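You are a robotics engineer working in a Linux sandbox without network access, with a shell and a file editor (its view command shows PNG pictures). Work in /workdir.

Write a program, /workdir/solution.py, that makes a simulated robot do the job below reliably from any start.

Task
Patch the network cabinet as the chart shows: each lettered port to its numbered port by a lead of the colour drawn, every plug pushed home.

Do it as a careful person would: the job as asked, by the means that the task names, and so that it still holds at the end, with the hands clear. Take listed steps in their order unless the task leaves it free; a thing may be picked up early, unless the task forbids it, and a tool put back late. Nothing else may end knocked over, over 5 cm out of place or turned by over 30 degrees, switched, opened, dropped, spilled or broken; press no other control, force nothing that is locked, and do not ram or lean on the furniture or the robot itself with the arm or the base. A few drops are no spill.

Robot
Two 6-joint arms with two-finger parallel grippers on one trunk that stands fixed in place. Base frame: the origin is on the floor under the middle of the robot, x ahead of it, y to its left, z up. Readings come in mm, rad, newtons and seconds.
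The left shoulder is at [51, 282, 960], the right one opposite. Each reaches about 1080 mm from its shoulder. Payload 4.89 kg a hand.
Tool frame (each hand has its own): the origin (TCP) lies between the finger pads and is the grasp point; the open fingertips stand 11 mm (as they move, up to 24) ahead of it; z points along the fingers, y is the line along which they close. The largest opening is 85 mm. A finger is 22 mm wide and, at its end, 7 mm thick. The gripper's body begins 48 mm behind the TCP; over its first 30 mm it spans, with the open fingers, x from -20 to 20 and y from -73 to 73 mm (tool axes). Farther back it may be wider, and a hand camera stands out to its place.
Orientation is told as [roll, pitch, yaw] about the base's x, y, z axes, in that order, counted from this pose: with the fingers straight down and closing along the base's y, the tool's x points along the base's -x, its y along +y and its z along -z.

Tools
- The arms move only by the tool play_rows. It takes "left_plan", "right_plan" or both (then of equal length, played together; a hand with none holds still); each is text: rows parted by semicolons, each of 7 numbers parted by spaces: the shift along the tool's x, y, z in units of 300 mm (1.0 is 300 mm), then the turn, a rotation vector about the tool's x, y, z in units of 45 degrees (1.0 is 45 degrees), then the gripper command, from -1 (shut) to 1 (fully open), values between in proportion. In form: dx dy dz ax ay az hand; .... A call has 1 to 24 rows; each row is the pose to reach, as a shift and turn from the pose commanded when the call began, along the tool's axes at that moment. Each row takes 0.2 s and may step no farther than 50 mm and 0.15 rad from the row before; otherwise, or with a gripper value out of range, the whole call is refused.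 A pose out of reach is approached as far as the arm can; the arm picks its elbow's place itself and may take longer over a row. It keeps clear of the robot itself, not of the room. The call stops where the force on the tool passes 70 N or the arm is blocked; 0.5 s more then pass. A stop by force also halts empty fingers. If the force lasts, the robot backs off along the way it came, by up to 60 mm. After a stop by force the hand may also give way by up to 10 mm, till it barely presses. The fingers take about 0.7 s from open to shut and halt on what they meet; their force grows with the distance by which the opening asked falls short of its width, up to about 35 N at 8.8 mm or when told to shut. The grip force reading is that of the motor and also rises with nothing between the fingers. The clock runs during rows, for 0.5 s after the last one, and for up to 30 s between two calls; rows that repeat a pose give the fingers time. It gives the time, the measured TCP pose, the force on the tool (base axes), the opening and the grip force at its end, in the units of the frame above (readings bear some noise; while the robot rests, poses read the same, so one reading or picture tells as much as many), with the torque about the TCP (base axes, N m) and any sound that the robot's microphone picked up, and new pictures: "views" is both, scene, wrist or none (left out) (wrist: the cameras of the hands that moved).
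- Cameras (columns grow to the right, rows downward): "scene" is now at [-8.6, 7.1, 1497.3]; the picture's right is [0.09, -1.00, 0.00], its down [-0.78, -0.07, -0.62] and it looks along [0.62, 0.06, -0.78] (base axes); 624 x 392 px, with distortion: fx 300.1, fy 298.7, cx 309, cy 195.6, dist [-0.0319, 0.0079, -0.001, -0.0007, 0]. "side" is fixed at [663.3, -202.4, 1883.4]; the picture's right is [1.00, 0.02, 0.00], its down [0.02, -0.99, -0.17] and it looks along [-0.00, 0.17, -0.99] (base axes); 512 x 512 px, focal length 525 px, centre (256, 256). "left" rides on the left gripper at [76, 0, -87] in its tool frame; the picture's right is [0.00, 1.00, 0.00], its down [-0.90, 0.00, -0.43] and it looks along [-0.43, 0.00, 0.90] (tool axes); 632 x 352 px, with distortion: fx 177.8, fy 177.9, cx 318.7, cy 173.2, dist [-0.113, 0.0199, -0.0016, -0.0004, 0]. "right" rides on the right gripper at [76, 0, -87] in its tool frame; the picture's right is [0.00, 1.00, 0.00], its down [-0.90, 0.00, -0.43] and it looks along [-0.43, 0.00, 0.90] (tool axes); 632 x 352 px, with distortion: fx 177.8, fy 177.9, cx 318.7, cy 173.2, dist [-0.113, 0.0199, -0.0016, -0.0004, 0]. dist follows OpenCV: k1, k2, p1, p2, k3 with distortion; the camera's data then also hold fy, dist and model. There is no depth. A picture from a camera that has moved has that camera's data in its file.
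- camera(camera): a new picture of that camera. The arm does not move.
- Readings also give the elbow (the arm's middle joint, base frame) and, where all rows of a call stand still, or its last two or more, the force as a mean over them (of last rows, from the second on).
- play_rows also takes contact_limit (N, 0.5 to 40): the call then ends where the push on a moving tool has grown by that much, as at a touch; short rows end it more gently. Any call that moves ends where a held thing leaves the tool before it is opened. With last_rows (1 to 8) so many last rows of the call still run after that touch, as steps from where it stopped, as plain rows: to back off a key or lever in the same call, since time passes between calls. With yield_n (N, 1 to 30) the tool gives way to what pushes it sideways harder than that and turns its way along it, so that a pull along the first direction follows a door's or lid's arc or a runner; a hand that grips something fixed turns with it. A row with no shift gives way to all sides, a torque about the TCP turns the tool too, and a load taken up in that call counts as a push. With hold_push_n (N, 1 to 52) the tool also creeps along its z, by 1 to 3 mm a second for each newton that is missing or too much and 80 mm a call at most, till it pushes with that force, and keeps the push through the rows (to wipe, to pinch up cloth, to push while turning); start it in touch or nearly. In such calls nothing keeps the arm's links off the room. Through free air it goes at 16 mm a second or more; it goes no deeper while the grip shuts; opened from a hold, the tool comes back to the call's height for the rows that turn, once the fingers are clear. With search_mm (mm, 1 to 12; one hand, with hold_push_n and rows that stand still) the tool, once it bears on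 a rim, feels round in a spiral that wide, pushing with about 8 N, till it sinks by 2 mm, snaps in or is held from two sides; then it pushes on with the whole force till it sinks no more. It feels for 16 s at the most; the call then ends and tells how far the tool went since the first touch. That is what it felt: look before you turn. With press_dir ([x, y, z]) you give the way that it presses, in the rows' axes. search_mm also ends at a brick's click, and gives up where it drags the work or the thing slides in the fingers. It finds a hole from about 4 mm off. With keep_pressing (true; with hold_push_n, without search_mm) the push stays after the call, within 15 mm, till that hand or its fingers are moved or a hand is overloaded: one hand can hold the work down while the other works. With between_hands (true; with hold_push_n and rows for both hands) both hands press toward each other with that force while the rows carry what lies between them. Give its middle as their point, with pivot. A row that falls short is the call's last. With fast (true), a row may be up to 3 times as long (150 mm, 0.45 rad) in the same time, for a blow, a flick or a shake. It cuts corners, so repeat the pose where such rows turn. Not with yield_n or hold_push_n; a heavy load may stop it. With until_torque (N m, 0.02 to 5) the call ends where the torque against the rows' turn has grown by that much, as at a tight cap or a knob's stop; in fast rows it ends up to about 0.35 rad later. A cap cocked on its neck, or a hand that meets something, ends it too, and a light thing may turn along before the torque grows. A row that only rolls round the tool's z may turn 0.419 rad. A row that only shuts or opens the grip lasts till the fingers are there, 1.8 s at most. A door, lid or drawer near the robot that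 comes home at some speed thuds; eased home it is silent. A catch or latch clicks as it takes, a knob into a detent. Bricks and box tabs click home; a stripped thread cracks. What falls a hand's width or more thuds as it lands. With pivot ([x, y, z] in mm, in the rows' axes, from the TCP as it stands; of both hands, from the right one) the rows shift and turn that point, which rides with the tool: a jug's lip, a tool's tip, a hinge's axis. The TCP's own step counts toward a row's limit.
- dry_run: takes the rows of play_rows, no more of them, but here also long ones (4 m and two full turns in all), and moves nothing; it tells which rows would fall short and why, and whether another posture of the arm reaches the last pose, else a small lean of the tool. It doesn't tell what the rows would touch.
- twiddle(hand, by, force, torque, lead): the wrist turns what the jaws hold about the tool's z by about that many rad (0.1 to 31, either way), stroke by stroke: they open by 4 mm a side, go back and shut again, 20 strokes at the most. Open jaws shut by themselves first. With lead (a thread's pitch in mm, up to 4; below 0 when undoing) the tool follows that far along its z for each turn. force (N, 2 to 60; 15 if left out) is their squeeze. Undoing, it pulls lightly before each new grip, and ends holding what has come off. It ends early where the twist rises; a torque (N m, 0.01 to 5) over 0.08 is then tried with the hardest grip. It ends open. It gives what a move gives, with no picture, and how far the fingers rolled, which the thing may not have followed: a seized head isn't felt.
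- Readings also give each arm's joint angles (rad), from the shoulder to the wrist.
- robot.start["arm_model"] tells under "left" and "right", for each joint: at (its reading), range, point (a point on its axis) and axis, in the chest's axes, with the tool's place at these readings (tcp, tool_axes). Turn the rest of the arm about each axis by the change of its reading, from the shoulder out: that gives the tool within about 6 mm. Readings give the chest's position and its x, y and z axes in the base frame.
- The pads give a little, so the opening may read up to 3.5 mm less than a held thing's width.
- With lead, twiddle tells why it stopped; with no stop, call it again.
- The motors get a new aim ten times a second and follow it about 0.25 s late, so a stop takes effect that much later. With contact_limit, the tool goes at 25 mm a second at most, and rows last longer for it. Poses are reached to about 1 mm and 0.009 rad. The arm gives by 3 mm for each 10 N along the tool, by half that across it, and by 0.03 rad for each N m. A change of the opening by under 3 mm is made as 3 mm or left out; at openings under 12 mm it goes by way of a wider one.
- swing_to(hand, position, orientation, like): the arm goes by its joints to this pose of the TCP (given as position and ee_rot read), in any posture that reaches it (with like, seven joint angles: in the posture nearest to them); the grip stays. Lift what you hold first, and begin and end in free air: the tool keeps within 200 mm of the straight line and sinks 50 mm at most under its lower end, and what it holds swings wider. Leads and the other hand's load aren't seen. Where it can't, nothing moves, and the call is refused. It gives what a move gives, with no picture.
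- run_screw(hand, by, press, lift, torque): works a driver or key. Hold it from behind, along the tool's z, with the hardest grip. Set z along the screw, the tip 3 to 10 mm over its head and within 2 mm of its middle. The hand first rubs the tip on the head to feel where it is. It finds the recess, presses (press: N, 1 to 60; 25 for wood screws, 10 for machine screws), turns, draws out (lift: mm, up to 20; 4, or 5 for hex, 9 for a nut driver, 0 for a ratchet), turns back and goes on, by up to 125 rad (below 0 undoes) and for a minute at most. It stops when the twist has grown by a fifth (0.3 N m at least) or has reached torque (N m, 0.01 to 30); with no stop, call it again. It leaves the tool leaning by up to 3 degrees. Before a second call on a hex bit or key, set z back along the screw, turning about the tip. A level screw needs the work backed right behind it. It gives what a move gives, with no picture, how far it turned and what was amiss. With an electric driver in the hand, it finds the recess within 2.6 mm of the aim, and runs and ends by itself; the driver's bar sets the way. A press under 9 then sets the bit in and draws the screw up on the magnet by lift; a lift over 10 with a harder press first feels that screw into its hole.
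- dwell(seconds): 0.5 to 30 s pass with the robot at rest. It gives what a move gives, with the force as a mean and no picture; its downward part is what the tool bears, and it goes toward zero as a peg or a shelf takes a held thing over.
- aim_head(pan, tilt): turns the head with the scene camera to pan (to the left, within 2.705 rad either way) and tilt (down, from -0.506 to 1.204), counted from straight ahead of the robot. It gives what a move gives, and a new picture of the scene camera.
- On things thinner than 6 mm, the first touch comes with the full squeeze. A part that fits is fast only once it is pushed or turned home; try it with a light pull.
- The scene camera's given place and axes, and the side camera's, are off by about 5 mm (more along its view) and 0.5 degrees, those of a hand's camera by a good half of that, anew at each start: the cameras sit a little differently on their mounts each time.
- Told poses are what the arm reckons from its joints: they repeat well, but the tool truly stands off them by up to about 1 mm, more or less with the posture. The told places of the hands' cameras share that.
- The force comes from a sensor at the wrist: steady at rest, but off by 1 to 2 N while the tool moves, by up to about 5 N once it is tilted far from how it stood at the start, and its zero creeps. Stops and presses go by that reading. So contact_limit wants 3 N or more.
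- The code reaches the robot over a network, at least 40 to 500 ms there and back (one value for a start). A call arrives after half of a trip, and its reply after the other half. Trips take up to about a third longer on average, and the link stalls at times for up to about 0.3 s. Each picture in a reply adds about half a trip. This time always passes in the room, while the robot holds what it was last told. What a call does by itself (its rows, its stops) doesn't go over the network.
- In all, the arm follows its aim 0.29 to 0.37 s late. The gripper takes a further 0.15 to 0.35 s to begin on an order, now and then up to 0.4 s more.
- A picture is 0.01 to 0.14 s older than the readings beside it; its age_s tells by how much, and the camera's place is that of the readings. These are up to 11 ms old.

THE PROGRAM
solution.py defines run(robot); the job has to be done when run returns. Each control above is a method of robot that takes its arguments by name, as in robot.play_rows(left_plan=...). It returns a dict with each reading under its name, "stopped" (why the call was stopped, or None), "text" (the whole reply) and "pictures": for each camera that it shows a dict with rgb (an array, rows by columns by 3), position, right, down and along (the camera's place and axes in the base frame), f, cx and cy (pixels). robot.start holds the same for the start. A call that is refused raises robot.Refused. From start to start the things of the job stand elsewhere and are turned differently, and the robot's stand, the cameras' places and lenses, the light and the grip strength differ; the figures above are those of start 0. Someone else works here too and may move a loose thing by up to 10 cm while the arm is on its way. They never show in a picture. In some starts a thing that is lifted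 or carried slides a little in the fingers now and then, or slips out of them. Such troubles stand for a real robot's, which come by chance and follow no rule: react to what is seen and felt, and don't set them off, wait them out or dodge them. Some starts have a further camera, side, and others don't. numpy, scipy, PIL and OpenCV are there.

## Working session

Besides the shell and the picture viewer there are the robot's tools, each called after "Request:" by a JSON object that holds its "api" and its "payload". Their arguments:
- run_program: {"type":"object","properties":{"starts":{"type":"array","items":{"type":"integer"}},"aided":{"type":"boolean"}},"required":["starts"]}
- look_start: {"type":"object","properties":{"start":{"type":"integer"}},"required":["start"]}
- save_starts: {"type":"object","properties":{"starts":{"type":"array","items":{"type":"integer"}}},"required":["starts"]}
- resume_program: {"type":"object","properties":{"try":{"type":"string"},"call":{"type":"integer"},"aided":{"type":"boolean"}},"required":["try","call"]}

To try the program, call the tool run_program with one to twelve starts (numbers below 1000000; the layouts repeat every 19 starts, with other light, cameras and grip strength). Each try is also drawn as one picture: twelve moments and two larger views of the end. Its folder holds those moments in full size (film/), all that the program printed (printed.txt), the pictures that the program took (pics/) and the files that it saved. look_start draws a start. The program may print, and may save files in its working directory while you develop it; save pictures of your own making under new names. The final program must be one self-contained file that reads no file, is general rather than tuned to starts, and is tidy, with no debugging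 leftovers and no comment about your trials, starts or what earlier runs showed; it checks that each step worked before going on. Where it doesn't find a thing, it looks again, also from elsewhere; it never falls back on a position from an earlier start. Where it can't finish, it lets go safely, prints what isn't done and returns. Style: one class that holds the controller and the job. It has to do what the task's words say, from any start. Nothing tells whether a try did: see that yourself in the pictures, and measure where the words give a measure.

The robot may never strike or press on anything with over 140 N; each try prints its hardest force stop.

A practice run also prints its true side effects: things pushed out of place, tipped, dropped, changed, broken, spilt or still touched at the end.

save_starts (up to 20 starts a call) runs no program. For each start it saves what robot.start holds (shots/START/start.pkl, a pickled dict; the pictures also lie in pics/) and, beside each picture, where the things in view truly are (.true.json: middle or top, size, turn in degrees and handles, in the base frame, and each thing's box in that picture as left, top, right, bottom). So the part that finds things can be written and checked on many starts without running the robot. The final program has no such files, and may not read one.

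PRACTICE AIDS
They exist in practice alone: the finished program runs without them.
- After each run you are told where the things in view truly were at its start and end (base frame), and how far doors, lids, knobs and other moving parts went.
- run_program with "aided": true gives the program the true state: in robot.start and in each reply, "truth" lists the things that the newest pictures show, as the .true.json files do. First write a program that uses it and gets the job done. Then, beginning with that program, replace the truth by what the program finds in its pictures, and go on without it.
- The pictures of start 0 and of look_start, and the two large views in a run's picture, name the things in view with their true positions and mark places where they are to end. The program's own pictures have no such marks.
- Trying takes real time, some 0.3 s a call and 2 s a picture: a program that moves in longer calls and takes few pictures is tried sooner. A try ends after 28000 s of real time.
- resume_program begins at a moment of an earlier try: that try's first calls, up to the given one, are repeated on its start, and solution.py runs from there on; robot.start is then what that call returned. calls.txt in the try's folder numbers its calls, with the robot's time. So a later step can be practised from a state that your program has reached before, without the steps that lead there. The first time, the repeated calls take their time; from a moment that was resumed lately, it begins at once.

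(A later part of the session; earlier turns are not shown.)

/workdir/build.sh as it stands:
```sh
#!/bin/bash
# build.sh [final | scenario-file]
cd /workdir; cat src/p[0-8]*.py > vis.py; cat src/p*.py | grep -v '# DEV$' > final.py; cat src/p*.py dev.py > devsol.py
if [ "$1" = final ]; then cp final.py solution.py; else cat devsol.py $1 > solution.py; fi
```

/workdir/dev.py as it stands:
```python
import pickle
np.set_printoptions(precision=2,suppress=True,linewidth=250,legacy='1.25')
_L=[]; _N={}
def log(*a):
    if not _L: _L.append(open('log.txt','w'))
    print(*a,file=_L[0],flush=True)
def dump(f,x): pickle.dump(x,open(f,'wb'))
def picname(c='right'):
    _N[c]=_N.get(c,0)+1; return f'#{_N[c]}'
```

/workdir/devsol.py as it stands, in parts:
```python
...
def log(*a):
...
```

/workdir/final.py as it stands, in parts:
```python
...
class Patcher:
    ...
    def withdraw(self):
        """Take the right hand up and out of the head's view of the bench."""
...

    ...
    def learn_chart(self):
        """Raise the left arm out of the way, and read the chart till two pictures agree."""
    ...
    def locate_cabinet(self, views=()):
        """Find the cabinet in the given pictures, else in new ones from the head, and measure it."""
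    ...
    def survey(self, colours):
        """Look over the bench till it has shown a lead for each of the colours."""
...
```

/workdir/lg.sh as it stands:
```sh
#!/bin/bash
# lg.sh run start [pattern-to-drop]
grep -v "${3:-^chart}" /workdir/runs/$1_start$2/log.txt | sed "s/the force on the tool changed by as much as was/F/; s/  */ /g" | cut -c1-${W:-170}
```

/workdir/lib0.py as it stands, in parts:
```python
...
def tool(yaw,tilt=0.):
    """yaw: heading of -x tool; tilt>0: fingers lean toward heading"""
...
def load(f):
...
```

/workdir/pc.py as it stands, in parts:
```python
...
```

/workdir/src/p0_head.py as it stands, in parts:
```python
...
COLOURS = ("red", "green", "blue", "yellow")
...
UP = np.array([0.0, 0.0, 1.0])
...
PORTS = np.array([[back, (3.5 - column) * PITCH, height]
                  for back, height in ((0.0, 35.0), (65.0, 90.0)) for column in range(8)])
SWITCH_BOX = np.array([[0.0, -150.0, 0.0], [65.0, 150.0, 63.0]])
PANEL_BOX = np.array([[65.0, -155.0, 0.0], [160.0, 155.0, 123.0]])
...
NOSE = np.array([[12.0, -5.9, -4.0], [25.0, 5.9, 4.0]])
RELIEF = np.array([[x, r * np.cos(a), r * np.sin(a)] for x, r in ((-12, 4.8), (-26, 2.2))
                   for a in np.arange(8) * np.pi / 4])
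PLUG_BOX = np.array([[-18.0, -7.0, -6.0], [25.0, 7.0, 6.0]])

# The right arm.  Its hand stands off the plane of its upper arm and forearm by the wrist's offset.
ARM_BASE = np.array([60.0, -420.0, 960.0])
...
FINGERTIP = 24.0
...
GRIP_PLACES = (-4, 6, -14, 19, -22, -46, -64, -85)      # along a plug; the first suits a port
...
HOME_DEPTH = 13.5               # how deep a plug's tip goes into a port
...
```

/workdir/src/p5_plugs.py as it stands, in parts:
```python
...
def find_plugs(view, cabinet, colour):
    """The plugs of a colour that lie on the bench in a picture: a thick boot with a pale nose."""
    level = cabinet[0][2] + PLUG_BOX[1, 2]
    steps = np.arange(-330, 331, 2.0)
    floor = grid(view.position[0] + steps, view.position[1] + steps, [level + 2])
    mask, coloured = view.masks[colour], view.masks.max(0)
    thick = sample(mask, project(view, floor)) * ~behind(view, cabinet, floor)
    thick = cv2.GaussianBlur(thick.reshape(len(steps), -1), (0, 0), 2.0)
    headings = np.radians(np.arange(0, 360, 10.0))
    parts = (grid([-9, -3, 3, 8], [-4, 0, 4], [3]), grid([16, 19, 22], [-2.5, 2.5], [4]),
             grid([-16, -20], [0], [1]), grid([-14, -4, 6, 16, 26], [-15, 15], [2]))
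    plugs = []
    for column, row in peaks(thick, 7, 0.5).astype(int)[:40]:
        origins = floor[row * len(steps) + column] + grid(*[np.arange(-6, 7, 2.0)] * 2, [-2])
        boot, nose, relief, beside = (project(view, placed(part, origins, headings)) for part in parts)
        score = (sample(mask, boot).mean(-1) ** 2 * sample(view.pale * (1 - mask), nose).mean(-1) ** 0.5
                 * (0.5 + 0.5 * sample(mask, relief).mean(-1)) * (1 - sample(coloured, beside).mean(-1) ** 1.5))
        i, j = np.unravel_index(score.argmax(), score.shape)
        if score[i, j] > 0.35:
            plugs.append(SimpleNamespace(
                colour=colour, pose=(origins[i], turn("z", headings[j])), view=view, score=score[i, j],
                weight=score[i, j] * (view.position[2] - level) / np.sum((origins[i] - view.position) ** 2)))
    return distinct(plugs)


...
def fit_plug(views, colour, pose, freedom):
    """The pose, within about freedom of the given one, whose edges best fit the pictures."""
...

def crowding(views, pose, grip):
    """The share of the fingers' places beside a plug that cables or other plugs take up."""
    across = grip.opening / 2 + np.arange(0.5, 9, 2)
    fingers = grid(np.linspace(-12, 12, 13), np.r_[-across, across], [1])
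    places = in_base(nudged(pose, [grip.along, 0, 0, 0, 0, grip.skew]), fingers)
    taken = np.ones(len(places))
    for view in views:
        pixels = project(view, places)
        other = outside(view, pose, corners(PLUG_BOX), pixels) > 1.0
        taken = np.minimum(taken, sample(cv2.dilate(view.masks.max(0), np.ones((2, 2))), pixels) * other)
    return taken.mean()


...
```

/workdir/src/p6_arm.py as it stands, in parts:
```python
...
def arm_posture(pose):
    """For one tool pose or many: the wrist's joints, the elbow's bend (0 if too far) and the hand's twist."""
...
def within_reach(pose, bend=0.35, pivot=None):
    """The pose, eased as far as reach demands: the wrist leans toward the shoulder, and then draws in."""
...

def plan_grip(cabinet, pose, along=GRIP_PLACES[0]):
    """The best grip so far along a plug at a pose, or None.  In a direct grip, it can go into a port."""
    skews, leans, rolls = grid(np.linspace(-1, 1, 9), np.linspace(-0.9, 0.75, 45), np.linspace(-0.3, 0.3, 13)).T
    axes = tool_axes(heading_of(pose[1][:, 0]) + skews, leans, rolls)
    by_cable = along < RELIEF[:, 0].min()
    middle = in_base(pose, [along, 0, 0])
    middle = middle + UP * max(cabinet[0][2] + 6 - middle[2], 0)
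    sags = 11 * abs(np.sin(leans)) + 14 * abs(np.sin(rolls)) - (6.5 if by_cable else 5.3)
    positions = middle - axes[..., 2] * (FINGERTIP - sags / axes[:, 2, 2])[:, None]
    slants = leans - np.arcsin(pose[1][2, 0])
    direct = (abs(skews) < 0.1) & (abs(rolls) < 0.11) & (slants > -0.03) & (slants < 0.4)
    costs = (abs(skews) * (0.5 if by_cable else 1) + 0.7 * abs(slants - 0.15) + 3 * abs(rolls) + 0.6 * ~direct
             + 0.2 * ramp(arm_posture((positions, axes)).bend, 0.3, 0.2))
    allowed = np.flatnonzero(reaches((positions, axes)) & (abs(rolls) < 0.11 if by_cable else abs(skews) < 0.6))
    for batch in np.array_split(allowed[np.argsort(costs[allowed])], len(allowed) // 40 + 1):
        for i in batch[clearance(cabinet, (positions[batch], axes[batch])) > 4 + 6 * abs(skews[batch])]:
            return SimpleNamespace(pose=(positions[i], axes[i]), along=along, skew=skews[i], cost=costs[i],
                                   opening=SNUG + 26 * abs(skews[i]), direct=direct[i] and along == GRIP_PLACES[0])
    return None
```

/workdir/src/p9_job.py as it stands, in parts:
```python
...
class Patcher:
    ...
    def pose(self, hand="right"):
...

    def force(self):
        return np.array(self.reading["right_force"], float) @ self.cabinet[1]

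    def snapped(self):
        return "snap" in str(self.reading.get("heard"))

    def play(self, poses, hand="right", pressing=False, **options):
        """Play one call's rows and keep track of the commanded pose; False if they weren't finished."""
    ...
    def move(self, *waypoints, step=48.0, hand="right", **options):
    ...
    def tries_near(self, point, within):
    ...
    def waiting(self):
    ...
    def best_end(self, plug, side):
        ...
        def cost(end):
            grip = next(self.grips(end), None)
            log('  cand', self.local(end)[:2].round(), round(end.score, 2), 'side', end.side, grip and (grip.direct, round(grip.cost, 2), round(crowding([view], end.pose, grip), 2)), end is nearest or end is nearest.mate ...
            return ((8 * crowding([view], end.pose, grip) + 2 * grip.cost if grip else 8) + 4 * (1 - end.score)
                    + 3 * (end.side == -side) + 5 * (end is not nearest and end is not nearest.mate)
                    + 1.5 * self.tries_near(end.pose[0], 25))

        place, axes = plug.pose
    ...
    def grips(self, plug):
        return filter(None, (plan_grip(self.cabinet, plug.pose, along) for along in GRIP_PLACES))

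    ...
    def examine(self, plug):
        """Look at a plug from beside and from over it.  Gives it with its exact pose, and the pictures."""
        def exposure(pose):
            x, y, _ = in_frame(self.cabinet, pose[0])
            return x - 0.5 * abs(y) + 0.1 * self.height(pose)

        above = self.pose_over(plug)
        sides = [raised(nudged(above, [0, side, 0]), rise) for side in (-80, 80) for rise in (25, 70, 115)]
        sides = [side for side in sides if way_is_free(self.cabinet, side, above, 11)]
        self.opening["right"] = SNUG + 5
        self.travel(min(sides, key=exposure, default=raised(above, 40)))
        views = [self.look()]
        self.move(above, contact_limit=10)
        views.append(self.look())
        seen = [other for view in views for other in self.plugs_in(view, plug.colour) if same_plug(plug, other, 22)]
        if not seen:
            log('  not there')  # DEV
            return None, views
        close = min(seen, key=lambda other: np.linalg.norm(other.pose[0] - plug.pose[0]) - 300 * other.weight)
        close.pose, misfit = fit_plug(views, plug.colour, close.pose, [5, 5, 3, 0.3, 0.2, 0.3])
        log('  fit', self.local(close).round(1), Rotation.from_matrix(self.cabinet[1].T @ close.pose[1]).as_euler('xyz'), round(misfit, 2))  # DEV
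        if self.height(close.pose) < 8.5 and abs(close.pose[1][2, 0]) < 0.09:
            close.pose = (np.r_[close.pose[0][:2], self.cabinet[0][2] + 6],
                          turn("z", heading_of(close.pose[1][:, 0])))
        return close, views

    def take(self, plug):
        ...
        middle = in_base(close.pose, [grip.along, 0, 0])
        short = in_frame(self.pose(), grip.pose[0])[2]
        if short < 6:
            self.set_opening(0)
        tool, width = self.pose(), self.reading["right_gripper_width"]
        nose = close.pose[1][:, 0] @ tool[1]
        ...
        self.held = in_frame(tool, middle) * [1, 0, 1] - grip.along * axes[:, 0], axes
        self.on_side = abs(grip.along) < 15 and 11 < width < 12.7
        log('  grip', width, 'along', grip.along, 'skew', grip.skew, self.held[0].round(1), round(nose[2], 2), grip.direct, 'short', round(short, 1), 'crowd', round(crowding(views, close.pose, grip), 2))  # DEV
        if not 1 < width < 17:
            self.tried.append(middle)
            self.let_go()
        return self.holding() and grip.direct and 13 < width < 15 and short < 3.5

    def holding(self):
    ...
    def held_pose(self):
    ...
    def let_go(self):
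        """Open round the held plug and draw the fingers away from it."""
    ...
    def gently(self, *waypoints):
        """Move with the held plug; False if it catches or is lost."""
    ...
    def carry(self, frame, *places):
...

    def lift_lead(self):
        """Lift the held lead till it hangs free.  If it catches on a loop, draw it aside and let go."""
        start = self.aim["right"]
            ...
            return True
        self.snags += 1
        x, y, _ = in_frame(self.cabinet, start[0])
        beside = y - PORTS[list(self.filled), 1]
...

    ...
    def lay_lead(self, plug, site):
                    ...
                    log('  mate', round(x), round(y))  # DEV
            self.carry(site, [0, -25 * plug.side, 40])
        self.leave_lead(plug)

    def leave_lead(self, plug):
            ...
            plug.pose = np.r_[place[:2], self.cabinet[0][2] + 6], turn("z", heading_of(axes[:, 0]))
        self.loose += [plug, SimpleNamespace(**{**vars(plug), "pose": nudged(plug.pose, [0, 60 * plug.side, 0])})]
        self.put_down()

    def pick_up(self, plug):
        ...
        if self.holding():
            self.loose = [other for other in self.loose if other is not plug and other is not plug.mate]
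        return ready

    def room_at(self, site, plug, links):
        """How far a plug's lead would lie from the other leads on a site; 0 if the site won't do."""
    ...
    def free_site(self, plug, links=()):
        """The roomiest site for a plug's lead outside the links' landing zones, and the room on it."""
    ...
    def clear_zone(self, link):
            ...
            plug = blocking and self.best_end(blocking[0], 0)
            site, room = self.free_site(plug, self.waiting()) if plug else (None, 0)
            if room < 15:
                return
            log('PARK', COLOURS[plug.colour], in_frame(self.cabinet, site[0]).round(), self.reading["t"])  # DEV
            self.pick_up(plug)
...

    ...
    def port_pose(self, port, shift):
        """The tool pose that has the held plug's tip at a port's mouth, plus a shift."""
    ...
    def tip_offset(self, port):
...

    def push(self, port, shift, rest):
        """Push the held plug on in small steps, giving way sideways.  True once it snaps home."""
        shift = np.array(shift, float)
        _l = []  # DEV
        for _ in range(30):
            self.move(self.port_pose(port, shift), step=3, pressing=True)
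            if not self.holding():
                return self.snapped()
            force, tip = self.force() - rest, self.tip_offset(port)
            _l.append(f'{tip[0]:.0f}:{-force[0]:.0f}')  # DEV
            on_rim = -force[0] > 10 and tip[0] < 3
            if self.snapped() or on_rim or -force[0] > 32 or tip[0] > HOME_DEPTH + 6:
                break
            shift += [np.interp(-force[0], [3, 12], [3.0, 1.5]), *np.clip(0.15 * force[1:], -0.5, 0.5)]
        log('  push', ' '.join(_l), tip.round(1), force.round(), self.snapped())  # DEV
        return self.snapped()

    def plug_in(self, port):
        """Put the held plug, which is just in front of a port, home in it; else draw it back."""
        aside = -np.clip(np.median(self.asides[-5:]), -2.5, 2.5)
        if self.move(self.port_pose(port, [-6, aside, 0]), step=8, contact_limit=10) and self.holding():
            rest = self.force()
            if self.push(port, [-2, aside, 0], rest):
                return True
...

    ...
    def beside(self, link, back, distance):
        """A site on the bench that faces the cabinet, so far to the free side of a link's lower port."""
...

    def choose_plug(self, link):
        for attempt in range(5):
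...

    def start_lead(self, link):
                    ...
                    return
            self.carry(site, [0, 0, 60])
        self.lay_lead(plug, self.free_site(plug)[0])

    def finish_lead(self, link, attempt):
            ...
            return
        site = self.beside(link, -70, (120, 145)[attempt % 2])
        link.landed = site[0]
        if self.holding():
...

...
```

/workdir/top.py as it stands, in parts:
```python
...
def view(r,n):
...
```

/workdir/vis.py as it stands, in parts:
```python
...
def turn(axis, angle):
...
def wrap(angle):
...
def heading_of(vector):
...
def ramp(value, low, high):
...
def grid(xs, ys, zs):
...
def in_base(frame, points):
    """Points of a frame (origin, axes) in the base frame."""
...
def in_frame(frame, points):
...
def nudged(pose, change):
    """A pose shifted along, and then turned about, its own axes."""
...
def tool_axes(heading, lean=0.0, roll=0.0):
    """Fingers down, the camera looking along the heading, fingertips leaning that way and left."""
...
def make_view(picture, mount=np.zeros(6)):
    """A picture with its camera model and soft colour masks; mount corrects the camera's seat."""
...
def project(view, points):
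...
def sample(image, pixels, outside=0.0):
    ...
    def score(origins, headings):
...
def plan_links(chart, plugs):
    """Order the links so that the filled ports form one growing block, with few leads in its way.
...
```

Request:
{"api": "run_program", "payload": {"starts": [72,53]}}

```text
start 72: the program ran to its end; ended at 63 s after 38 calls; force stops 0; side effects: wnw plug green1b is still touched; picture: runs/017_start72/film.png
truly, at the start (base frame, mm): blue patch lead middle [451.0, -152.0, 745.0]; blue plug middle [552.0, -160.0, 748.0], turned -82.0 degrees; blue plug middle [545.0, -117.0, 748.0], turned -82.0 degrees; yellow patch lead middle [970.0, -168.0, 745.0]; yellow plug middle [869.0, -170.0, 748.0], turned 79.0 degrees; yellow plug middle [878.0, -127.0, 748.0], turned 79.0 degrees; blue patch lead middle [313.0, -113.0, 745.0]; blue plug middle [414.0, -119.0, 748.0], turned -82.0 degrees; blue plug middle [407.0, -75.0, 748.0], turned -80.0 degrees; green patch lead middle [799.0, -10.0, 745.0]; green plug middle [738.0, -91.0, 748.0], turned 131.0 degrees; green plug middle [709.0, -58.0, 748.0], turned 131.0 degrees; red patch lead middle [327.0, -39.0, 745.0]; red plug middle [429.0, -31.0, 748.0], turned -72.0 degrees; red plug middle [414.0, 11.0, 748.0], turned -73.0 degrees; yellow patch lead middle [982.0, 33.0, 745.0]
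truly, at the end (base frame, mm): blue patch lead middle [451.0, -152.0, 745.0]; blue plug middle [552.0, -160.0, 748.0], turned -82.0 degrees; blue plug middle [545.0, -117.0, 748.0], turned -82.0 degrees; yellow patch lead middle [970.0, -168.0, 745.0]; yellow plug middle [869.0, -170.0, 748.0], turned 79.0 degrees; yellow plug middle [878.0, -127.0, 748.0], turned 79.0 degrees; blue patch lead middle [313.0, -113.0, 745.0]; blue plug middle [414.0, -119.0, 748.0], turned -82.0 degrees; blue plug middle [407.0, -75.0, 748.0], turned -80.0 degrees; green patch lead middle [802.0, -15.0, 747.0]; green plug middle [749.0, -103.0, 748.0], turned 138.0 degrees; green plug middle [737.0, -76.0, 765.0], turned 131.0 degrees; red patch lead middle [327.0, -39.0, 745.0]; red plug middle [429.0, -31.0, 748.0], turned -72.0 degrees; red plug middle [414.0, 11.0, 748.0], turned -73.0 degrees; yellow patch lead middle [982.0, 33.0, 745.0]

start 53: the program ran to its end; ended at 54 s after 34 calls; force stops 0; side effects: wnw plug green1b is still touched; picture: runs/017_start53/film.png
truly, at the start (base frame, mm): blue patch lead middle [451.0, -152.0, 745.0]; blue plug middle [552.0, -160.0, 748.0], turned -82.0 degrees; blue plug middle [545.0, -117.0, 748.0], turned -82.0 degrees; yellow patch lead middle [970.0, -168.0, 745.0]; yellow plug middle [869.0, -170.0, 748.0], turned 79.0 degrees; yellow plug middle [878.0, -127.0, 748.0], turned 79.0 degrees; blue patch lead middle [313.0, -113.0, 745.0]; blue plug middle [414.0, -119.0, 748.0], turned -82.0 degrees; blue plug middle [407.0, -75.0, 748.0], turned -80.0 degrees; green patch lead middle [799.0, -10.0, 745.0]; green plug middle [738.0, -91.0, 748.0], turned 131.0 degrees; green plug middle [709.0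, -58.0, 748.0], turned 131.0 degrees; red patch lead middle [327.0, -39.0, 745.0]; red plug middle [429.0, -31.0, 748.0], turned -72.0 degrees; red plug middle [414.0, 11.0, 748.0], turned -73.0 degrees; yellow patch lead middle [982.0, 33.0, 745.0]
truly, at the end (base frame, mm): blue patch lead middle [451.0, -152.0, 745.0]; blue plug middle [552.0, -160.0, 748.0], turned -82.0 degrees; blue plug middle [545.0, -117.0, 748.0], turned -82.0 degrees; yellow patch lead middle [970.0, -168.0, 745.0]; yellow plug middle [869.0, -170.0, 748.0], turned 79.0 degrees; yellow plug middle [878.0, -127.0, 748.0], turned 79.0 degrees; blue patch lead middle [313.0, -113.0, 745.0]; blue plug middle [414.0, -119.0, 748.0], turned -82.0 degrees; blue plug middle [407.0, -75.0, 748.0], turned -80.0 degrees; green patch lead middle [789.0, -23.0, 760.0]; green plug middle [733.0, -106.0, 748.0], turned 130.0 degrees; green plug middle [752.0, -58.0, 835.0], turned 131.0 degrees; red patch lead middle [327.0, -39.0, 745.0]; red plug middle [429.0, -31.0, 748.0], turned -72.0 degrees; red plug middle [414.0, 11.0, 748.0], turned -73.0 degrees; yellow patch lead middle [982.0, 33.0, 745.0]
```

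```bash
cd /workdir && for s in 72 53; do echo == $s; grep ^chart runs/017_start$s/log.txt | cut -c1-40; ./lg.sh 017 $s | tail -n +7 | cut -c1-100 | tr '\n' ';'; done
```

```text
== 72
chart #1 0.6 0.75 True True [ 629.8  290
LOWER 0; pic #6 [-103. -155. 111.]; pic #7 [-48. -97. 87.]; fit [-53.4 -90.2 6.1] [-0.03 -0. 2.38] 0.36; !! stop F at [-51. -94. 27.] off [ 0. -0. 1.] 45.9; grip 13.9 along -4 skew 0.0 [-3.8 0. 21.2] 0.04 True short 1.2 crowd 0.0;[ 0.7 -1.84 -0.6 ]; F 1 [0. 1. 0.] ; F 2 [ 2. 0. -0.] ; F 3 [ 2. -0. -0.] ; F 4 [ 3. -0. -1.] ; pic #8 [ -58. -104. 31.]; F 5 [ 4. -0. -0.] ; F 6 [ 5. 0. -1.] ; F 7 [5. 1. 0.] ; F 8 [ 6. 1. -1.] ; pic #9 [ -63. -114. 31.]; F 9 [ 7. 1. -1.] ; F 10 [ 8. 0. -1.] ; F 11 [ 9. 1. -1.] ; pic #10 [ -66. -124. 31.]; !! stop F at [ -66. -124. 44.] off [ -0. 1. -256.] 62.5; pic #11 [ -66. -124. 44.];== 53
chart #1 0.6 0.75 True True [ 629.4  290
LOWER 1; pic #6 [-102. -153. 111.]; pic #7 [-46. -96. 86.]; fit [-52.4 -87.6 6.4] [-0.01 -0.01 2.39] 0.22; grip 14.0 along -4 skew 0.0 [-3.9 0. 20.9] 0.04 True short 0.7 crowd 0.0;[ 0.98 -0.7 -0.2 ]; F 1 [-2. 2. 1.] ; F 2 [-2. 1. 1.] ; F 3 [-2. 1. 1.] ; F 4 [-1. 1. 0.] ; pic #8 [ -47. -112. 50.]; F 5 [-1. 1. -1.] ; F 6 [ 1. 1. -2.] ; F 7 [ 3. 2. -5.] ; F 8 [ 5. 2. -8.] ; pic #9 [ -44. -133. 67.]; !! stop F at [ -46. -134. 113.] off [ 0. -1. -187.] 54.4; pic #10 [ -46. -134. 113.];
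```

```bash
cd /workdir && python3 pc.py 4 170,0,470,230 380 017_53:8,9,10 017_72:10
```

```text
(no output)
```

View /tmp/m.png

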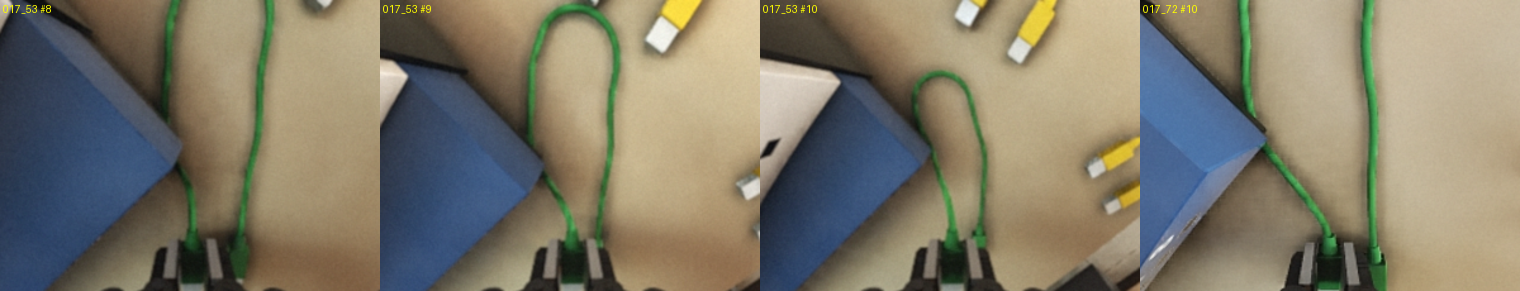

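```bash
cd /workdir && cat > ed.py <<'E'
def sub(f,old,new):
    f='/workdir/src/'+f; s=open(f).read(); assert s.count(old)==1,(s.count(old),old); open(f,'w').write(s.replace(old,new))
def span(f,a,b,new):
    f='/workdir/src/'+f; s=open(f).read(); i=s.index(a); j=s.index(b,i); open(f,'w').write(s[:i]+new+s[j:])
J='p9_job.py'
E
python3 - <<'E'
from ed import *
sub('p5_plugs.py','''colour=colour, pose=(origins[i], turn("z", headings[j])), view=view, score=score[i, j],''','''colour=colour, pose=(origins[i], turn("z", headings[j])), roll=0.0, view=view, score=score[i, j],''')
sub('p5_plugs.py','''def crowding(views, pose, grip):''','''def fit_lying_plug(views, colour, pose):
    """A lying plug's pose without its roll, and how far it is rolled off its broad side."""
    fits = []
    for roll in (0.0, 0.7, -0.7, np.pi / 2):
        found, misfit = fit_plug(views, colour, nudged(pose, [0, 0, 2 * bool(roll), roll]), [5, 5, 3, 0.3, 0.2, 0.3])
        roll = np.arctan2(found[1][2, 1], found[1][2, 2])
        fits.append((misfit + 0.07 * (abs(roll) > 0.3), nudged(found, [0, 0, 0, -roll]), wrap(2 * roll) / 2))
        if misfit < 0.3:
            break
    return min(fits, key=lambda fit: fit[0])[1:]


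def litter(view):
    """How clearly each pixel shows a part of a lead."""
    return cv2.dilate(np.maximum(view.masks.max(0), ramp(view.pale, 0.7, 1.0)), np.ones((2, 2)))


def crowding(views, pose, grip):''')
sub('p5_plugs.py','sample(cv2.dilate(view.masks.max(0), np.ones((2, 2))), pixels) * other','sample(litter(view), pixels) * other')

span('p6_arm.py','def plan_grip','    allowed =','''def way_out(cabinet, pose, alongs):
    """Of places along a plug's axis, the one under the cabinet's edge and the level way out, or None."""
    points = in_base(pose, grid(alongs, [0], [0]))
    local = in_frame(cabinet, points)
    outward = (local - np.clip(local, SWITCH_BOX[0] + 30, PANEL_BOX[1] - 30)) * [1, 1, 0]
    i = abs(outward).max(1).argmin()
    return (points[i], cabinet[1] @ outward[i] / np.linalg.norm(outward[i])) if max(abs(outward[i])) < 35 else None


def plan_grip(cabinet, pose, along=GRIP_PLACES[0], roll=0.0):
    """The best grip so far along a plug at a pose, or None.  In a direct grip, it can go into a port.

    The hand rolls part of the way after a plug that lies on an edge; the fingers then turn it flat.
    """
    by_cable = along < RELIEF[:, 0].min()
    follow = np.clip(roll, -0.4, 0.4) if 0.3 < abs(roll) < 1.05 and not by_cable else 0.0
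    skews, leans, rolls = grid(np.linspace(-1, 1, 9), np.linspace(-0.9, 0.75, 45),
                               follow * np.linspace(0.5, 1, 5) if follow else np.linspace(-0.3, 0.3, 13)).T
    axes = tool_axes(heading_of(pose[1][:, 0]) + skews, leans, rolls)
    middle = in_base(pose, [along, 0, 0])
    middle = middle + UP * max(cabinet[0][2] + 6 - middle[2], 0)
    sags = 11 * abs(np.sin(leans)) + 14 * abs(np.sin(rolls)) - (6.5 if by_cable else 5.3 + 7 * abs(follow))
    positions = middle - axes[..., 2] * (FINGERTIP - sags / axes[:, 2, 2])[:, None]
    slants = leans - np.arcsin(pose[1][2, 0])
    direct = (abs(skews) < 0.1) & (abs(rolls - follow) < 0.11) & (slants > -0.03) & (slants < 0.4)
    costs = (abs(skews) * (0.5 if by_cable else 1) + 0.7 * abs(slants - 0.15) + 3 * abs(rolls - follow)
             + 0.6 * ~direct + 0.2 * ramp(arm_posture((positions, axes)).bend, 0.3, 0.2))
''')

sub(J,'plan_grip(self.cabinet, plug.pose, along) for along','plan_grip(self.cabinet, plug.pose, along, plug.roll) for along')
sub(J,'''        close.pose, misfit = fit_plug(views, plug.colour, close.pose, [5, 5, 3, 0.3, 0.2, 0.3])
''','''        close.pose, close.roll = fit_lying_plug(views, plug.colour, close.pose)
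''')
sub(J,"as_euler('xyz'), round(misfit, 2))","as_euler('xyz')[1:], 'roll', round(close.roll, 2))")
sub(J,'''        self.on_side = abs(grip.along) < 15 and 11 < width < 12.7
''','''        self.on_side = abs(grip.along) < 15 and (11 < width < 12.7 or 17.6 < width < 19 and abs(close.roll) > 0.3)
''')
sub(J,'''        if not 1 < width < 17:
            self.tried.append(middle)
            self.let_go()
''','''        caught = way_out(self.cabinet, close.pose, [0, NOSE[1, 0]])
        if not (1 < width < 17 or self.on_side):
            self.tried.append(middle)
            self.let_go()
        elif caught:
            self.gently((tool[0] + 15 * caught[1] + UP, tool[1]))
''')
sub(J,'''                    + 1.5 * self.tries_near(end.pose[0], 25))
''','''                    + 1.5 * self.tries_near(end.pose[0], 25) - 5 * bool(way_out(self.cabinet, end.pose, LEG)))
''')
sub('p0_head.py','''PLUG_BOX = np.array([[-18.0, -7.0, -6.0], [25.0, 7.0, 6.0]])
''','''PLUG_BOX = np.array([[-18.0, -7.0, -6.0], [25.0, 7.0, 6.0]])
LEG = np.arange(-115, -30, 5)       # the straight stretch of cable behind it
''')
sub(J,'''        self.snags += 1
''','''        self.snags += 1
''')
sub(J,'''    def lift_lead(self):''','''    def free_cable(self, plug):
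        """Where the held lead's cable is pinched under the cabinet's edge, ease it up and out."""
        caught, (position, axes) = way_out(self.cabinet, plug.pose, LEG), self.aim["right"]
        if caught and not self.move(within_reach((position + 70 * UP, axes), 0.2), step=10, contact_limit=6):
            log('  pinched')  # DEV
            over = position + 0.7 * (caught[0] - plug.pose[0]) + 50 * caught[1]
            self.move(*(within_reach((over + rise * UP, axes), 0.2) for rise in (70, 130)), step=10, contact_limit=18)

    def lift_lead(self):''')
sub(J,'''            self.loose = [other for other in self.loose if other is not plug and other is not plug.mate]
        return ready
''','''            self.loose = [other for other in self.loose if other is not plug and other is not plug.mate]
            self.free_cable(plug)
        return ready
''')
# B, F
sub(J,'''            self.carry(site, [0, -25 * plug.side, 40])
''','''            self.carry(site, [0, -(25 + 0.5 * abs(self.held[0][0])) * plug.side, 40])
''')
sub(J,'''        self.loose += [plug, SimpleNamespace''','''        self.tried = [place for place in self.tried if np.linalg.norm(place - plug.pose[0]) > 100]
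        self.loose += [plug, SimpleNamespace''')
sub(J,'''            site, room = self.free_site(plug, self.waiting()) if plug else (None, 0)
            if room < 15:
                return
''','''            sites = (self.free_site(plug, links) for links in (self.waiting(), [link]) if plug)
            site = next((site for site, room in sites if room >= 15), None)
            if not site:
                return
''')
# push
span(J,'    def force(self):','    def snapped','''    def load(self):
        """The force on the held plug and the moment about its nose (N m), in the cabinet's axes."""
        force, moment = (np.array(self.reading[name], float) for name in ("right_force", "right_moment"))
        lever = (self.pose()[0] - in_base(self.held_pose(), PIVOT)) / 1000
        return np.array([force, moment + np.cross(lever, force)]) @ self.cabinet[1]

''')
sub('p0_head.py','''LEG = np.arange''','''PIVOT = np.array([21.0, 0.0, 0.0])  # it is turned about this point when it binds in a port
LEG = np.arange''')
span(J,'    def push(self','    def plug_in','''    def push(self, port, shift, rest):
        """Push the held plug on in small steps, giving way where it binds.  True once it snaps home."""
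        shift = np.array(shift, float)
        _l = []; _h = self.held[1]  # DEV
        for _ in range(45):
            self.move(self.port_pose(port, shift), step=3, pressing=True)
            if not self.holding():
                return self.snapped()
            (force, moment), tip = self.load() - rest, self.tip_offset(port)
            _l.append(f'{tip[0]:.0f}:{-force[0]:.0f}')  # DEV
            on_rim = -force[0] > 10 and tip[0] < 3
            if self.snapped() or on_rim or -force[0] > 32 or tip[0] > HOME_DEPTH + 6:
                break
            shift += [np.interp(-force[0], [3, 11, 15], [3.0, 1.5, 0.5]), *np.clip(0.15 * force[1:], -0.5, 0.5)]
            if -force[0] > 12:
                self.held = nudged(nudged(self.held, [*PIVOT, 0, *np.clip(-0.15 * moment[1:], -0.02, 0.02)]), -PIVOT)
        log('  push', ' '.join(_l), tip.round(1), force.round(), Rotation.from_matrix(_h.T @ self.held[1]).as_rotvec()[1:], self.snapped())  # DEV
        return self.snapped()

''')
sub(J,'''            rest = self.force()
''','''            self.play([self.aim["right"]] * 4)
            rest = self.load()
''')
# H, E
sub(J,'''            self.carry(site, [0, 0, 60])
''','''            self.carry(site, [0, 0, 45], [0, 45 * link.side, 60])
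''')
sub(J,'''        site = self.beside(link, -70, (120, 145)[attempt % 2])
''','''        site = self.clear_spot(link, plug.view)
''')
sub(J,'''    def choose_plug(self, link):''','''    def clear_spot(self, link, view):
        """The site for a half patched lead's free plug on which a picture shows the least."""
        patch, taken = grid(np.arange(-50, 36, 2), np.arange(-26, 27, 2), [4]), litter(view)
        sites = [self.beside(link, back, distance) for distance in (120, 145, 95) for back in (-70, -50, -100)]
        shares = [sample(taken, project(view, in_base(site, patch)), 0.2).mean() for site in sites]
        return sites[np.argmin(shares + 0.002 * np.arange(len(sites)))]

    def choose_plug(self, link):''')
E
./build.sh; cat > t27.py <<'E'
from top import *; import re,time
for d in sorted(glob.glob('runs/013_start*')):
    r=d[5:].replace('_start','_'); L=open(d+'/log.txt').read().split('\n'); col=None; n0=0
    for i,l in enumerate(L):
        if l.startswith('LOWER'): col=COLOURS.index(l.split()[2]); c=col
        if l.startswith('PARK'): c=COLOURS.index(l.split()[1])
        if l.startswith('  fit'):
            g=next((x for x in L[i:i+4] if x.startswith('  grip')),None); cc,c=c,col
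            if not g or r=='013_72': continue
            n=int(re.search(r'#(\d+)',L[i-1]).group(1)); xy=list(map(float,l.split('[')[1].split(']')[0].split()))[:2]
            (v1,cab),(v2,_)=view(r,n-1),view(r,n)
            P=[p for v in (v1,v2) for p in find_plugs(v,cab,cc)]
            if not P: continue
            p=min(P,key=lambda p:np.linalg.norm(in_frame(cab,p.pose[0])[:2]-xy)-300*p.weight)
            q,roll=fit_lying_plug([v1,v2],cc,p.pose); gr=SimpleNamespace(along=float(g.split()[3]),skew=float(g.split()[5]),opening=21)
            cr=crowding([v1,v2],q,gr); c1=crowding([v2],q,gr); n0+=1
            if abs(roll)>.25 or cr>float(g.split()[-1])+.03 or c1>float(g.split()[-1])+.08: print(r,n,g[2:24],'roll',round(roll,2),'crowd',g.split()[-1],round(cr,2),round(c1,2))
    print(r,n0)
E
time python3 t27.py
```

```text
013_57 38 grip 20.6 along -4 ske roll 0.04 crowd 0.0 0.15 0.25
013_57 44 grip 14.0 along -4 ske roll 0.06 crowd 0.07 0.22 0.27
013_57 50 grip 14.0 along -4 ske roll 0.07 crowd 0.07 0.15 0.22
013_57 56 grip 14.0 along -4 ske roll 0.08 crowd 0.08 0.17 0.21
013_57 59 grip 14.0 along -4 ske roll -0.16 crowd 0.12 0.18 0.18
013_57 26
013_59 18
013_61 81 grip 14.1 along -4 ske roll -0.03 crowd 0.0 0.05 0.05
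013_61 19
013_62 42 grip 21.2 along 6 skew roll 0.05 crowd 0.04 0.2 0.35
013_62 47 grip 20.8 along -4 ske roll 0.01 crowd 0.19 0.21 0.32
013_62 64 grip 14.0 along -22 sk roll 0.09 crowd 0.01 0.01 0.09
013_62 157 grip 14.0 along -4 ske roll 0.06 crowd 0.1 0.09 0.29
013_62 31
013_63 27
013_65 56 grip 13.9 along -4 ske roll 0.08 crowd 0.16 0.18 0.26
013_65 20
013_66 78 grip 18.4 along -4 ske roll 0.45 crowd 0.0 0.0 0.0
013_66 81 grip 14.8 along 6 skew roll 0.42 crowd 0.0 0.0 0.0
013_66 84 grip 18.4 along -4 ske roll 0.65 crowd 0.0 0.0 0.0
013_66 87 grip 18.4 along 6 skew roll 0.66 crowd 0.0 0.0 0.0
013_66 90 grip 14.4 along -14 sk roll 0.68 crowd 0.0 0.0 0.0
013_66 93 grip 18.4 along -4 ske roll 0.73 crowd 0.0 0.0 0.0
013_66 96 grip 18.4 along 6 skew roll 0.75 crowd 0.0 0.0 0.0
013_66 99 grip 13.3 along -14 sk roll 0.71 crowd 0.0 0.0 0.0
013_66 20
013_68 46 grip 13.9 along -4 ske roll -0.02 crowd 0.0 0.05 0.12
013_68 17
013_71 17
013_72 0
013_73 18
013_75 9
real	2m23.239s
user	4m14.727s
sys	0m2.120s
```

```bash
cd /workdir && cat > scen_torque.py <<'E'

class T(Patcher):
    def plug_in(self, port):
        *err, about = self.errs.pop(0)
        log('ERR', port, err, about)
        self.held = nudged(nudged(self.held, [about, 0, 0, 0, *err]), [-about, 0, 0])
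        return super().plug_in(port)


def run(robot):
    j = T(robot)
    chart = j.learn_chart()
    j.locate_cabinet([make_view(robot.start["pictures"][n]) for n in ("scene", "right", "left")])
    robot.aim_head(pan=0.0, tilt=0.85)
    j.survey([colour for _, _, colour in chart])
    j.sites = [plug.pose for plug in j.loose]
    j.links = plan_links(chart, [(plug.colour, j.local(plug)) for plug in j.loose])
    j.errs = [[0.13, 0, 25], [0, 0.08, 25], [-0.13, 0, 25], [0, -0.1, -4], [0.14, 0, -4], [-0.14, 0, -4]] + [[0, 0, 0]] * 20
    for l in j.links[:3]: j.patch(l)
    j.withdraw()
E
./build.sh scen_torque.py
```

```text
(no output)
```

Request:
{"api": "run_program", "payload": {"starts": [59,71]}}

```text
start 59: the program ran to its end; ended at 690 s after 309 calls; force stops 0; side effects: none; picture: runs/018_start59/film.png
truly, at the start (base frame, mm): blue patch lead middle [451.0, -136.0, 745.0]; blue plug middle [546.0, -150.0, 748.0], turned -96.0 degrees; blue plug middle [551.0, -106.0, 748.0], turned -97.0 degrees; yellow patch lead middle [998.0, -187.0, 744.0]; yellow plug middle [906.0, -147.0, 748.0], turned 54.0 degrees; yellow plug middle [932.0, -112.0, 748.0], turned 54.0 degrees; blue patch lead middle [334.0, -121.0, 745.0]; blue plug middle [434.0, -104.0, 748.0], turned -68.0 degrees; blue plug middle [417.0, -63.0, 748.0], turned -68.0 degrees; green patch lead middle [887.0, -79.0, 745.0]; green plug middle [784.0, -99.0, 748.0], turned 71.0 degrees; green plug middle [799.0, -58.0, 748.0], turned 70.0 degrees; red patch lead middle [325.0, -2.0, 745.0]; red plug middle [425.0, -19.0, 748.0], turned -87.0 degrees; red plug middle [423.0, 25.0, 748.0], turned -87.0 degrees; yellow patch lead middle [955.0, 18.0,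 745.0]
truly, at the end (base frame, mm): blue patch lead middle [577.0, -40.0, 770.0]; blue plug middle [578.0, 48.0, 831.0], turned -9.0 degrees; blue plug middle [541.0, -12.0, 777.0], turned -9.0 degrees; yellow patch lead middle [998.0, -187.0, 744.0]; yellow plug middle [906.0, -147.0, 748.0], turned 54.0 degrees; yellow plug middle [932.0, -112.0, 748.0], turned 54.0 degrees; blue patch lead middle [510.0, -58.0, 809.0]; blue plug middle [520.0, 56.0, 832.0], turned -5.0 degrees; blue plug middle [570.0, -15.0, 777.0], turned -9.0 degrees; green patch lead middle [887.0, -79.0, 745.0]; green plug middle [784.0, -99.0, 748.0], turned 71.0 degrees; green plug middle [799.0, -58.0, 748.0], turned 70.0 degrees; red patch lead middle [640.0, -74.0, 788.0]; red plug middle [638.0, 42.0, 832.0], turned -7.0 degrees; red plug middle [601.0, -19.0, 777.0], turned -7.0 degrees; yellow patch lead middle [955.0, 18.0, 745.0]

start 71: the program ran to its end; ended at 893 s after 382 calls; force stops 0; side effects: none; picture: runs/018_start71/film.png
truly, at the start (base frame, mm): blue patch lead middle [467.0, -89.0, 745.0]; blue plug middle [558.0, -132.0, 748.0], turned -102.0 degrees; blue plug middle [568.0, -89.0, 748.0], turned -102.0 degrees; yellow patch lead middle [783.0, -310.0, 745.0]; yellow plug middle [711.0, -245.0, 748.0], turned 45.0 degrees; yellow plug middle [743.0, -214.0, 748.0], turned 45.0 degrees; blue patch lead middle [445.0, 78.0, 745.0]; blue plug middle [519.0, 8.0, 748.0], turned -120.0 degrees; blue plug middle [541.0, 46.0, 748.0], turned -120.0 degrees; green patch lead middle [913.0, -302.0, 745.0]; green plug middle [813.0, -285.0, 748.0], turned 68.0 degrees; green plug middle [830.0, -244.0, 748.0], turned 68.0 degrees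; red patch lead middle [491.0, 172.0, 745.0]; red plug middle [548.0, 88.0, 748.0], turned -133.0 degrees; red plug middle [578.0, 120.0, 748.0], turned -133.0 degrees; yellow patch lead middle [994.0, -281.0, 745.0]
truly, at the end (base frame, mm): blue patch lead middle [619.0, -100.0, 791.0]; blue plug middle [698.0, -10.0, 832.0], turned -44.0 degrees; blue plug middle [631.0, -34.0, 777.0], turned -45.0 degrees; yellow patch lead middle [564.0, -26.0, 814.0]; yellow plug middle [677.0, 12.0, 832.0], turned -46.0 degrees; yellow plug middle [610.0, -12.0, 777.0], turned -44.0 degrees; blue patch lead middle [587.0, -68.0, 798.0]; blue plug middle [656.0, 33.0, 832.0], turned -47.0 degrees; blue plug middle [650.0, -55.0, 777.0], turned -48.0 degrees; green patch lead middle [913.0, -302.0, 745.0]; green plug middle [813.0, -285.0, 748.0], turned 68.0 degrees; green plug middle [830.0, -244.0, 748.0], turned 68.0 degrees; red patch lead middle [491.0, 172.0, 745.0]; red plug middle [546.0, 87.0, 748.0], turned -135.0 degrees; red plug middle [580.0, 122.0, 748.0], turned -132.0 degrees; yellow patch lead middle [994.0, -281.0, 745.0]
```

```bash
cd /workdir && python3 sm.py 018; for s in 59 71; do echo == $s; grep "ERR\|push\|search\|^cabinet" runs/018_start$s/log.txt | sed 's/  */ /g' | cut -c1-230; done
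```

```text
59 CV L1u L2us L3sus!uC! Fmax 27.0 
71 CV L1hDg L1u L2g! L2g! L2!us L0susuC Fmax 28.0 
== 59
cabinet (array([ 1.49, -8.51, -3.51]), 0.001, array([-0.95, 1.15, -1.71]))
ERR 1 [0.13, 0] 25
 push -2:-0 1:1 2:5 3:10 4:13 4:14 6:14 6:14 6:17 7:17 7:15 8:15 8:17 9:16 9:16 9:18 9:20 11:12 12:18 [12.1 0.1 0.5] [-18. 1. 0.] [-0.07 0.01] True
ERR 10 [0, 0.08] 25
 push -2:-0 1:0 3:4 6:3 7:9 7:15 8:13 8:16 9:14 10:14 12:9 [11.8 -0.4 -0.1] [-9. -1. -2.] [ 0.01 -0.04] True
ERR 2 [-0.13, 0] 25
 push -2:-0 1:1 3:5 4:9 5:13 5:15 5:17 5:16 5:17 6:16 6:17 7:18 7:17 8:16 9:13 10:15 11:15 11:17 11:18 13:14 [12.6 0.2 -0.5] [-14. -0. -1.] [ 0.11 -0.02] True
ERR 8 [0, -0.1] -4
 push -1:-0 0:3 0:12 [ 0.3 -0.4 -0.4] [-12. 1. 2.] [0. 0.] False
 search [ 6.7 -2.6 -0.2] None
 push 7:-0 7:8 7:14 7:17 8:13 8:17 9:15 9:15 11:10 13:15 [12.5 -2.2 -0.2] [-15. 1. -0.] [0. 0.05] True
ERR 3 [0.14, 0] -4
 push -2:-0 1:1 1:12 [ 0.5 0.1 -0.5] [-12. 2. 1.] [0. 0.] False
 search [ 6.2 0.2 -3.7] None
 push 6:2 6:9 6:15 7:16 7:13 8:13 10:10 12:11 [11.7 0.2 -2.4] [-11. -0. 2.] [-0.06 0.01] True
ERR 12 [-0.14, 0] -4
 push -2:-1 -0:4 -0:11 [-0.2 -0.3 -0.3] [-11. 1. 2.] [0. 0.] False
 search [3.7 0.1 3.8] None
 push 4:0 4:9 4:13 4:18 4:17 4:21 4:20 4:20 5:22 5:22 5:22 6:24 5:25 6:25 6:25 6:26 7:25 7:27 8:25 9:26 9:26 10:26 10:26 11:26 11:25 12:24 12:25 13:24 14:25 14:24 15:24 15:24 16:23 16:23 17:23 17:22 18:22 19:21 20:22 [19.7 -0.1 8.
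cabinet (array([-21.58, 5.84, -0.02]), -0.051, array([-0.96, 1.35, -1.7 ]))
ERR 12 [0, 0] 0
 push -2:-0 1:-0 2:3 5:4 7:9 7:12 7:14 9:14 9:15 9:17 11:11 12:13 [12. 0.1 0.4] [-13. 1. 1.] [0.03 0. ] True
== 71
cabinet (array([ 1.28, -1.63, -2.76]), -0.007, array([ 0.72, 1.9 , -1.6 ]))
ERR 1 [0.13, 0] 25
 push -1:0 1:0 3:4 4:11 5:12 5:13 6:15 6:16 7:18 7:15 8:15 9:12 10:13 11:12 13:12 [12.5 -0.3 0.1] [-12. 0. -2.] [-0.12 -0. ] True
ERR 10 [0, 0.08] 25
 push -2:1 0:-0 4:2 6:4 7:10 7:15 8:14 9:11 9:20 11:12 13:9 [12.9 -0.9 -0. ] [-9. 0. -1.] [ 0. -0.05] True
ERR 2 [-0.13, 0] 25
 push -2:1 1:1 3:4 4:10 5:14 5:14 5:15 5:15 5:18 5:16 5:18 6:20 6:22 6:22 6:21 7:24 8:21 10:18 10:16 13:9 [13.2 -0.4 -0.1] [-9. 1. -2.] [0.19 0.01] True
ERR 8 [0, -0.1] -4
 push -2:0 1:1 1:12 [ 0.9 -0.8 0.2] [-12. -1. 3.] [0. 0.] False
 search [ 6.1 -3.2 -0.1] None
 push 6:1 6:10 6:15 6:13 7:19 7:19 8:16 8:18 9:18 9:18 10:16 11:14 12:11 [12.5 -2.8 -0.2] [-11. -1. -2.] [0.05 0.07] True
ERR 0 [0.14, 0] -4
 push -2:0 1:1 1:9 1:16 [ 0.7 -0.6 -0.3] [-16. 1. 2.] [0. 0.] False
 search [ 3.7 -0.2 -5.1] None
 push 4:-1 4:8 4:12 4:17 4:16 5:16 5:17 5:21 5:21 5:20 5:22 5:25 5:24 6:26 6:25 6:28 6:28 11:15 13:11 14:12 [14.3 -0.2 -3.1] [-12. 1. 2.] [-0.08 -0.01] True
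ERR 9 [-0.14, 0] -4
 push -2:-0 1:-0 1:8 1:13 [ 1.5 -0.5 0.7] [-13. 1. 3.] [0. 0.] False
 search [ 5.9 -0.2 3.5] None
 push 6:0 6:10 6:14 6:18 6:18 6:18 6:22 6:21 7:24 7:24 7:24 7:26 8:27 8:26 8:27 9:24 10:25 10:25 11:24 11:27 11:26 12:26 12:27 13:25 14:23 14:26 15:25 15:26 15:25 16:26 17:24 17:24 17:25 18:25 20:19 [20.1 1.3 2.5] [-19. 1. -2.] [0
cabinet (array([ 4.53, 3.94, -0.22]), -0.028, array([ 0.75, 1.92, -1.47]))
ERR 9 [0, 0] 0
 push -2:0 1:0 3:5 6:4 6:10 8:12 8:14 9:11 10:13 10:16 12:12 [12.1 -0.4 -0. ] [-12. -0. 1.] [0.01 0. ] True
```

```bash
cd /workdir && ./lg.sh 018 71 | sed -n '14,50p' | cut -c1-150; grep -c "left the tool" runs/*/log.txt | grep -v ":0"
```

```text
 pic #11 [-62. -75. 182.]
 pic #12 [-62. 25. 183.]
 track 14 of 16 plugs 0 [0.25 0.37]
 zone []
 pic #13 [-99. 127. 213.]
 cand [-52. 188.] 0.98 side 1.0 (True, 0.0, 0.04) False
 cand [-126. 63.] 0.91 side 1.0 (True, 0.0, 0.01) True
 cand [-89. 88.] 0.89 side -1.0 (True, 0.0, 0.0) True
 cand [-11. 200.] 0.97 side -1.0 (True, 0.0, 0.04) False
 pic #14 [-160. 50. 111.]
 pic #15 [-93. 95. 86.]
 fit [-87.6 86.6 5.5] [-0. -1.01] roll -0.0
 grip 13.9 along -4 skew 0.0 [-3.5 0. 20.7] 0.15 True short 0.0 crowd 0.0
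 heard thud
 !! stop the held thing left the tool; the commanded pose at [-91. 92. 112.] off [ -0. -0. -308.] 76.1
 stage -1.0 [-65. 40.]
LOWER 1 blue -1 79.4
 pic #16 [-62. -74. 183.]
 pic #17 [-62. 25. 183.]
 track 14 of 16 plugs 0 [0.11 0.11]
 zone []
 pic #18 [-85. 124. 213.]
 cand [-52. 188.] 0.98 side 1.0 (True, 0.0, 0.05) False
 cand [-125. 61.] 0.95 side 1.0 (True, 0.0, 0.01) True
 cand [-75. 85.] 0.93 side -1.0 (True, 0.0, 0.0) True
 cand [-10. 198.] 0.96 side -1.0 (True, 0.0, 0.02) False
 pic #19 [-146. 47. 110.]
 pic #20 [-80. 93. 86.]
 fit [-75.2 84.1 5.8] [ 0. -1.06] roll -0.04
 grip 13.9 along -4 skew 0.0 [-4.5 0. 20.8] 0.15 True short -0.2 crowd 0.0
 pic #21 [-55. 75. 55.]
 inhand [0.18 0.38] tilt 0.004 0.19
 landed -53 -116 -1.32 1.0 False
 landed -51 113 -0.28 1.0 0.01
ERR 1 [0.13, 0] 25
 push -1:0 1:0 3:4 4:11 5:12 5:13 6:15 6:16 7:18 7:15 8:15 9:12 10:13 11:12 13:12 [12.5 -0.3 0.1] [-12. 0. -2.] [-0.12 -0. ] True
UPPER 10 173.7
runs/008_start22/log.txt:1
runs/008_start33/log.txt:2
runs/009_start31/log.txt:1
runs/018_start71/log.txt:1
```

```bash
cd /workdir && python3 - <<'E'
from ed import *
span(J,'    def load(self):','    def snapped','''    def load(self):
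        """The force on the tool and the moment about it (N m), in the cabinet's axes."""
        return np.array([self.reading["right_force"], self.reading["right_moment"]], float) @ self.cabinet[1]

''')
sub('p0_head.py','''PIVOT = np.array([21.0, 0.0, 0.0])  # it is turned about this point when it binds in a port
''','')
sub(J,'''                self.held = nudged(nudged(self.held, [*PIVOT, 0, *np.clip(-0.15 * moment[1:], -0.02, 0.02)]), -PIVOT)
''','''                self.straighten(port, force, moment)
''')
sub(J,'tip[0] > HOME_DEPTH + 6','tip[0] > HOME_DEPTH + (6 if -force[0] < 22 else 1)')
sub(J,'''    def push(self''','''    def straighten(self, port, force, moment):
        """Correct the held plug's direction by the moment with which it binds in a port's mouth."""
        mouth = PORTS[port] + [3, 0, 0]
        moment = moment + np.cross(in_frame(self.cabinet, self.pose()[0]) - mouth, force) / 1000
        pivot = in_frame(self.held_pose(), in_base(self.cabinet, mouth))
        self.held = nudged(nudged(self.held, [*pivot, 0, *np.clip(-0.15 * moment[1:], -0.02, 0.02)]), -pivot)

    def push(self''')
sub(J,'[3, 11, 15], [3.0, 1.5, 0.5]','[3, 11, 15, 20], [3.0, 1.5, 0.5, 0.3]')
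E
./build.sh; rm -rf src_019; cp -r src src_019
```

```text
(no output)
```

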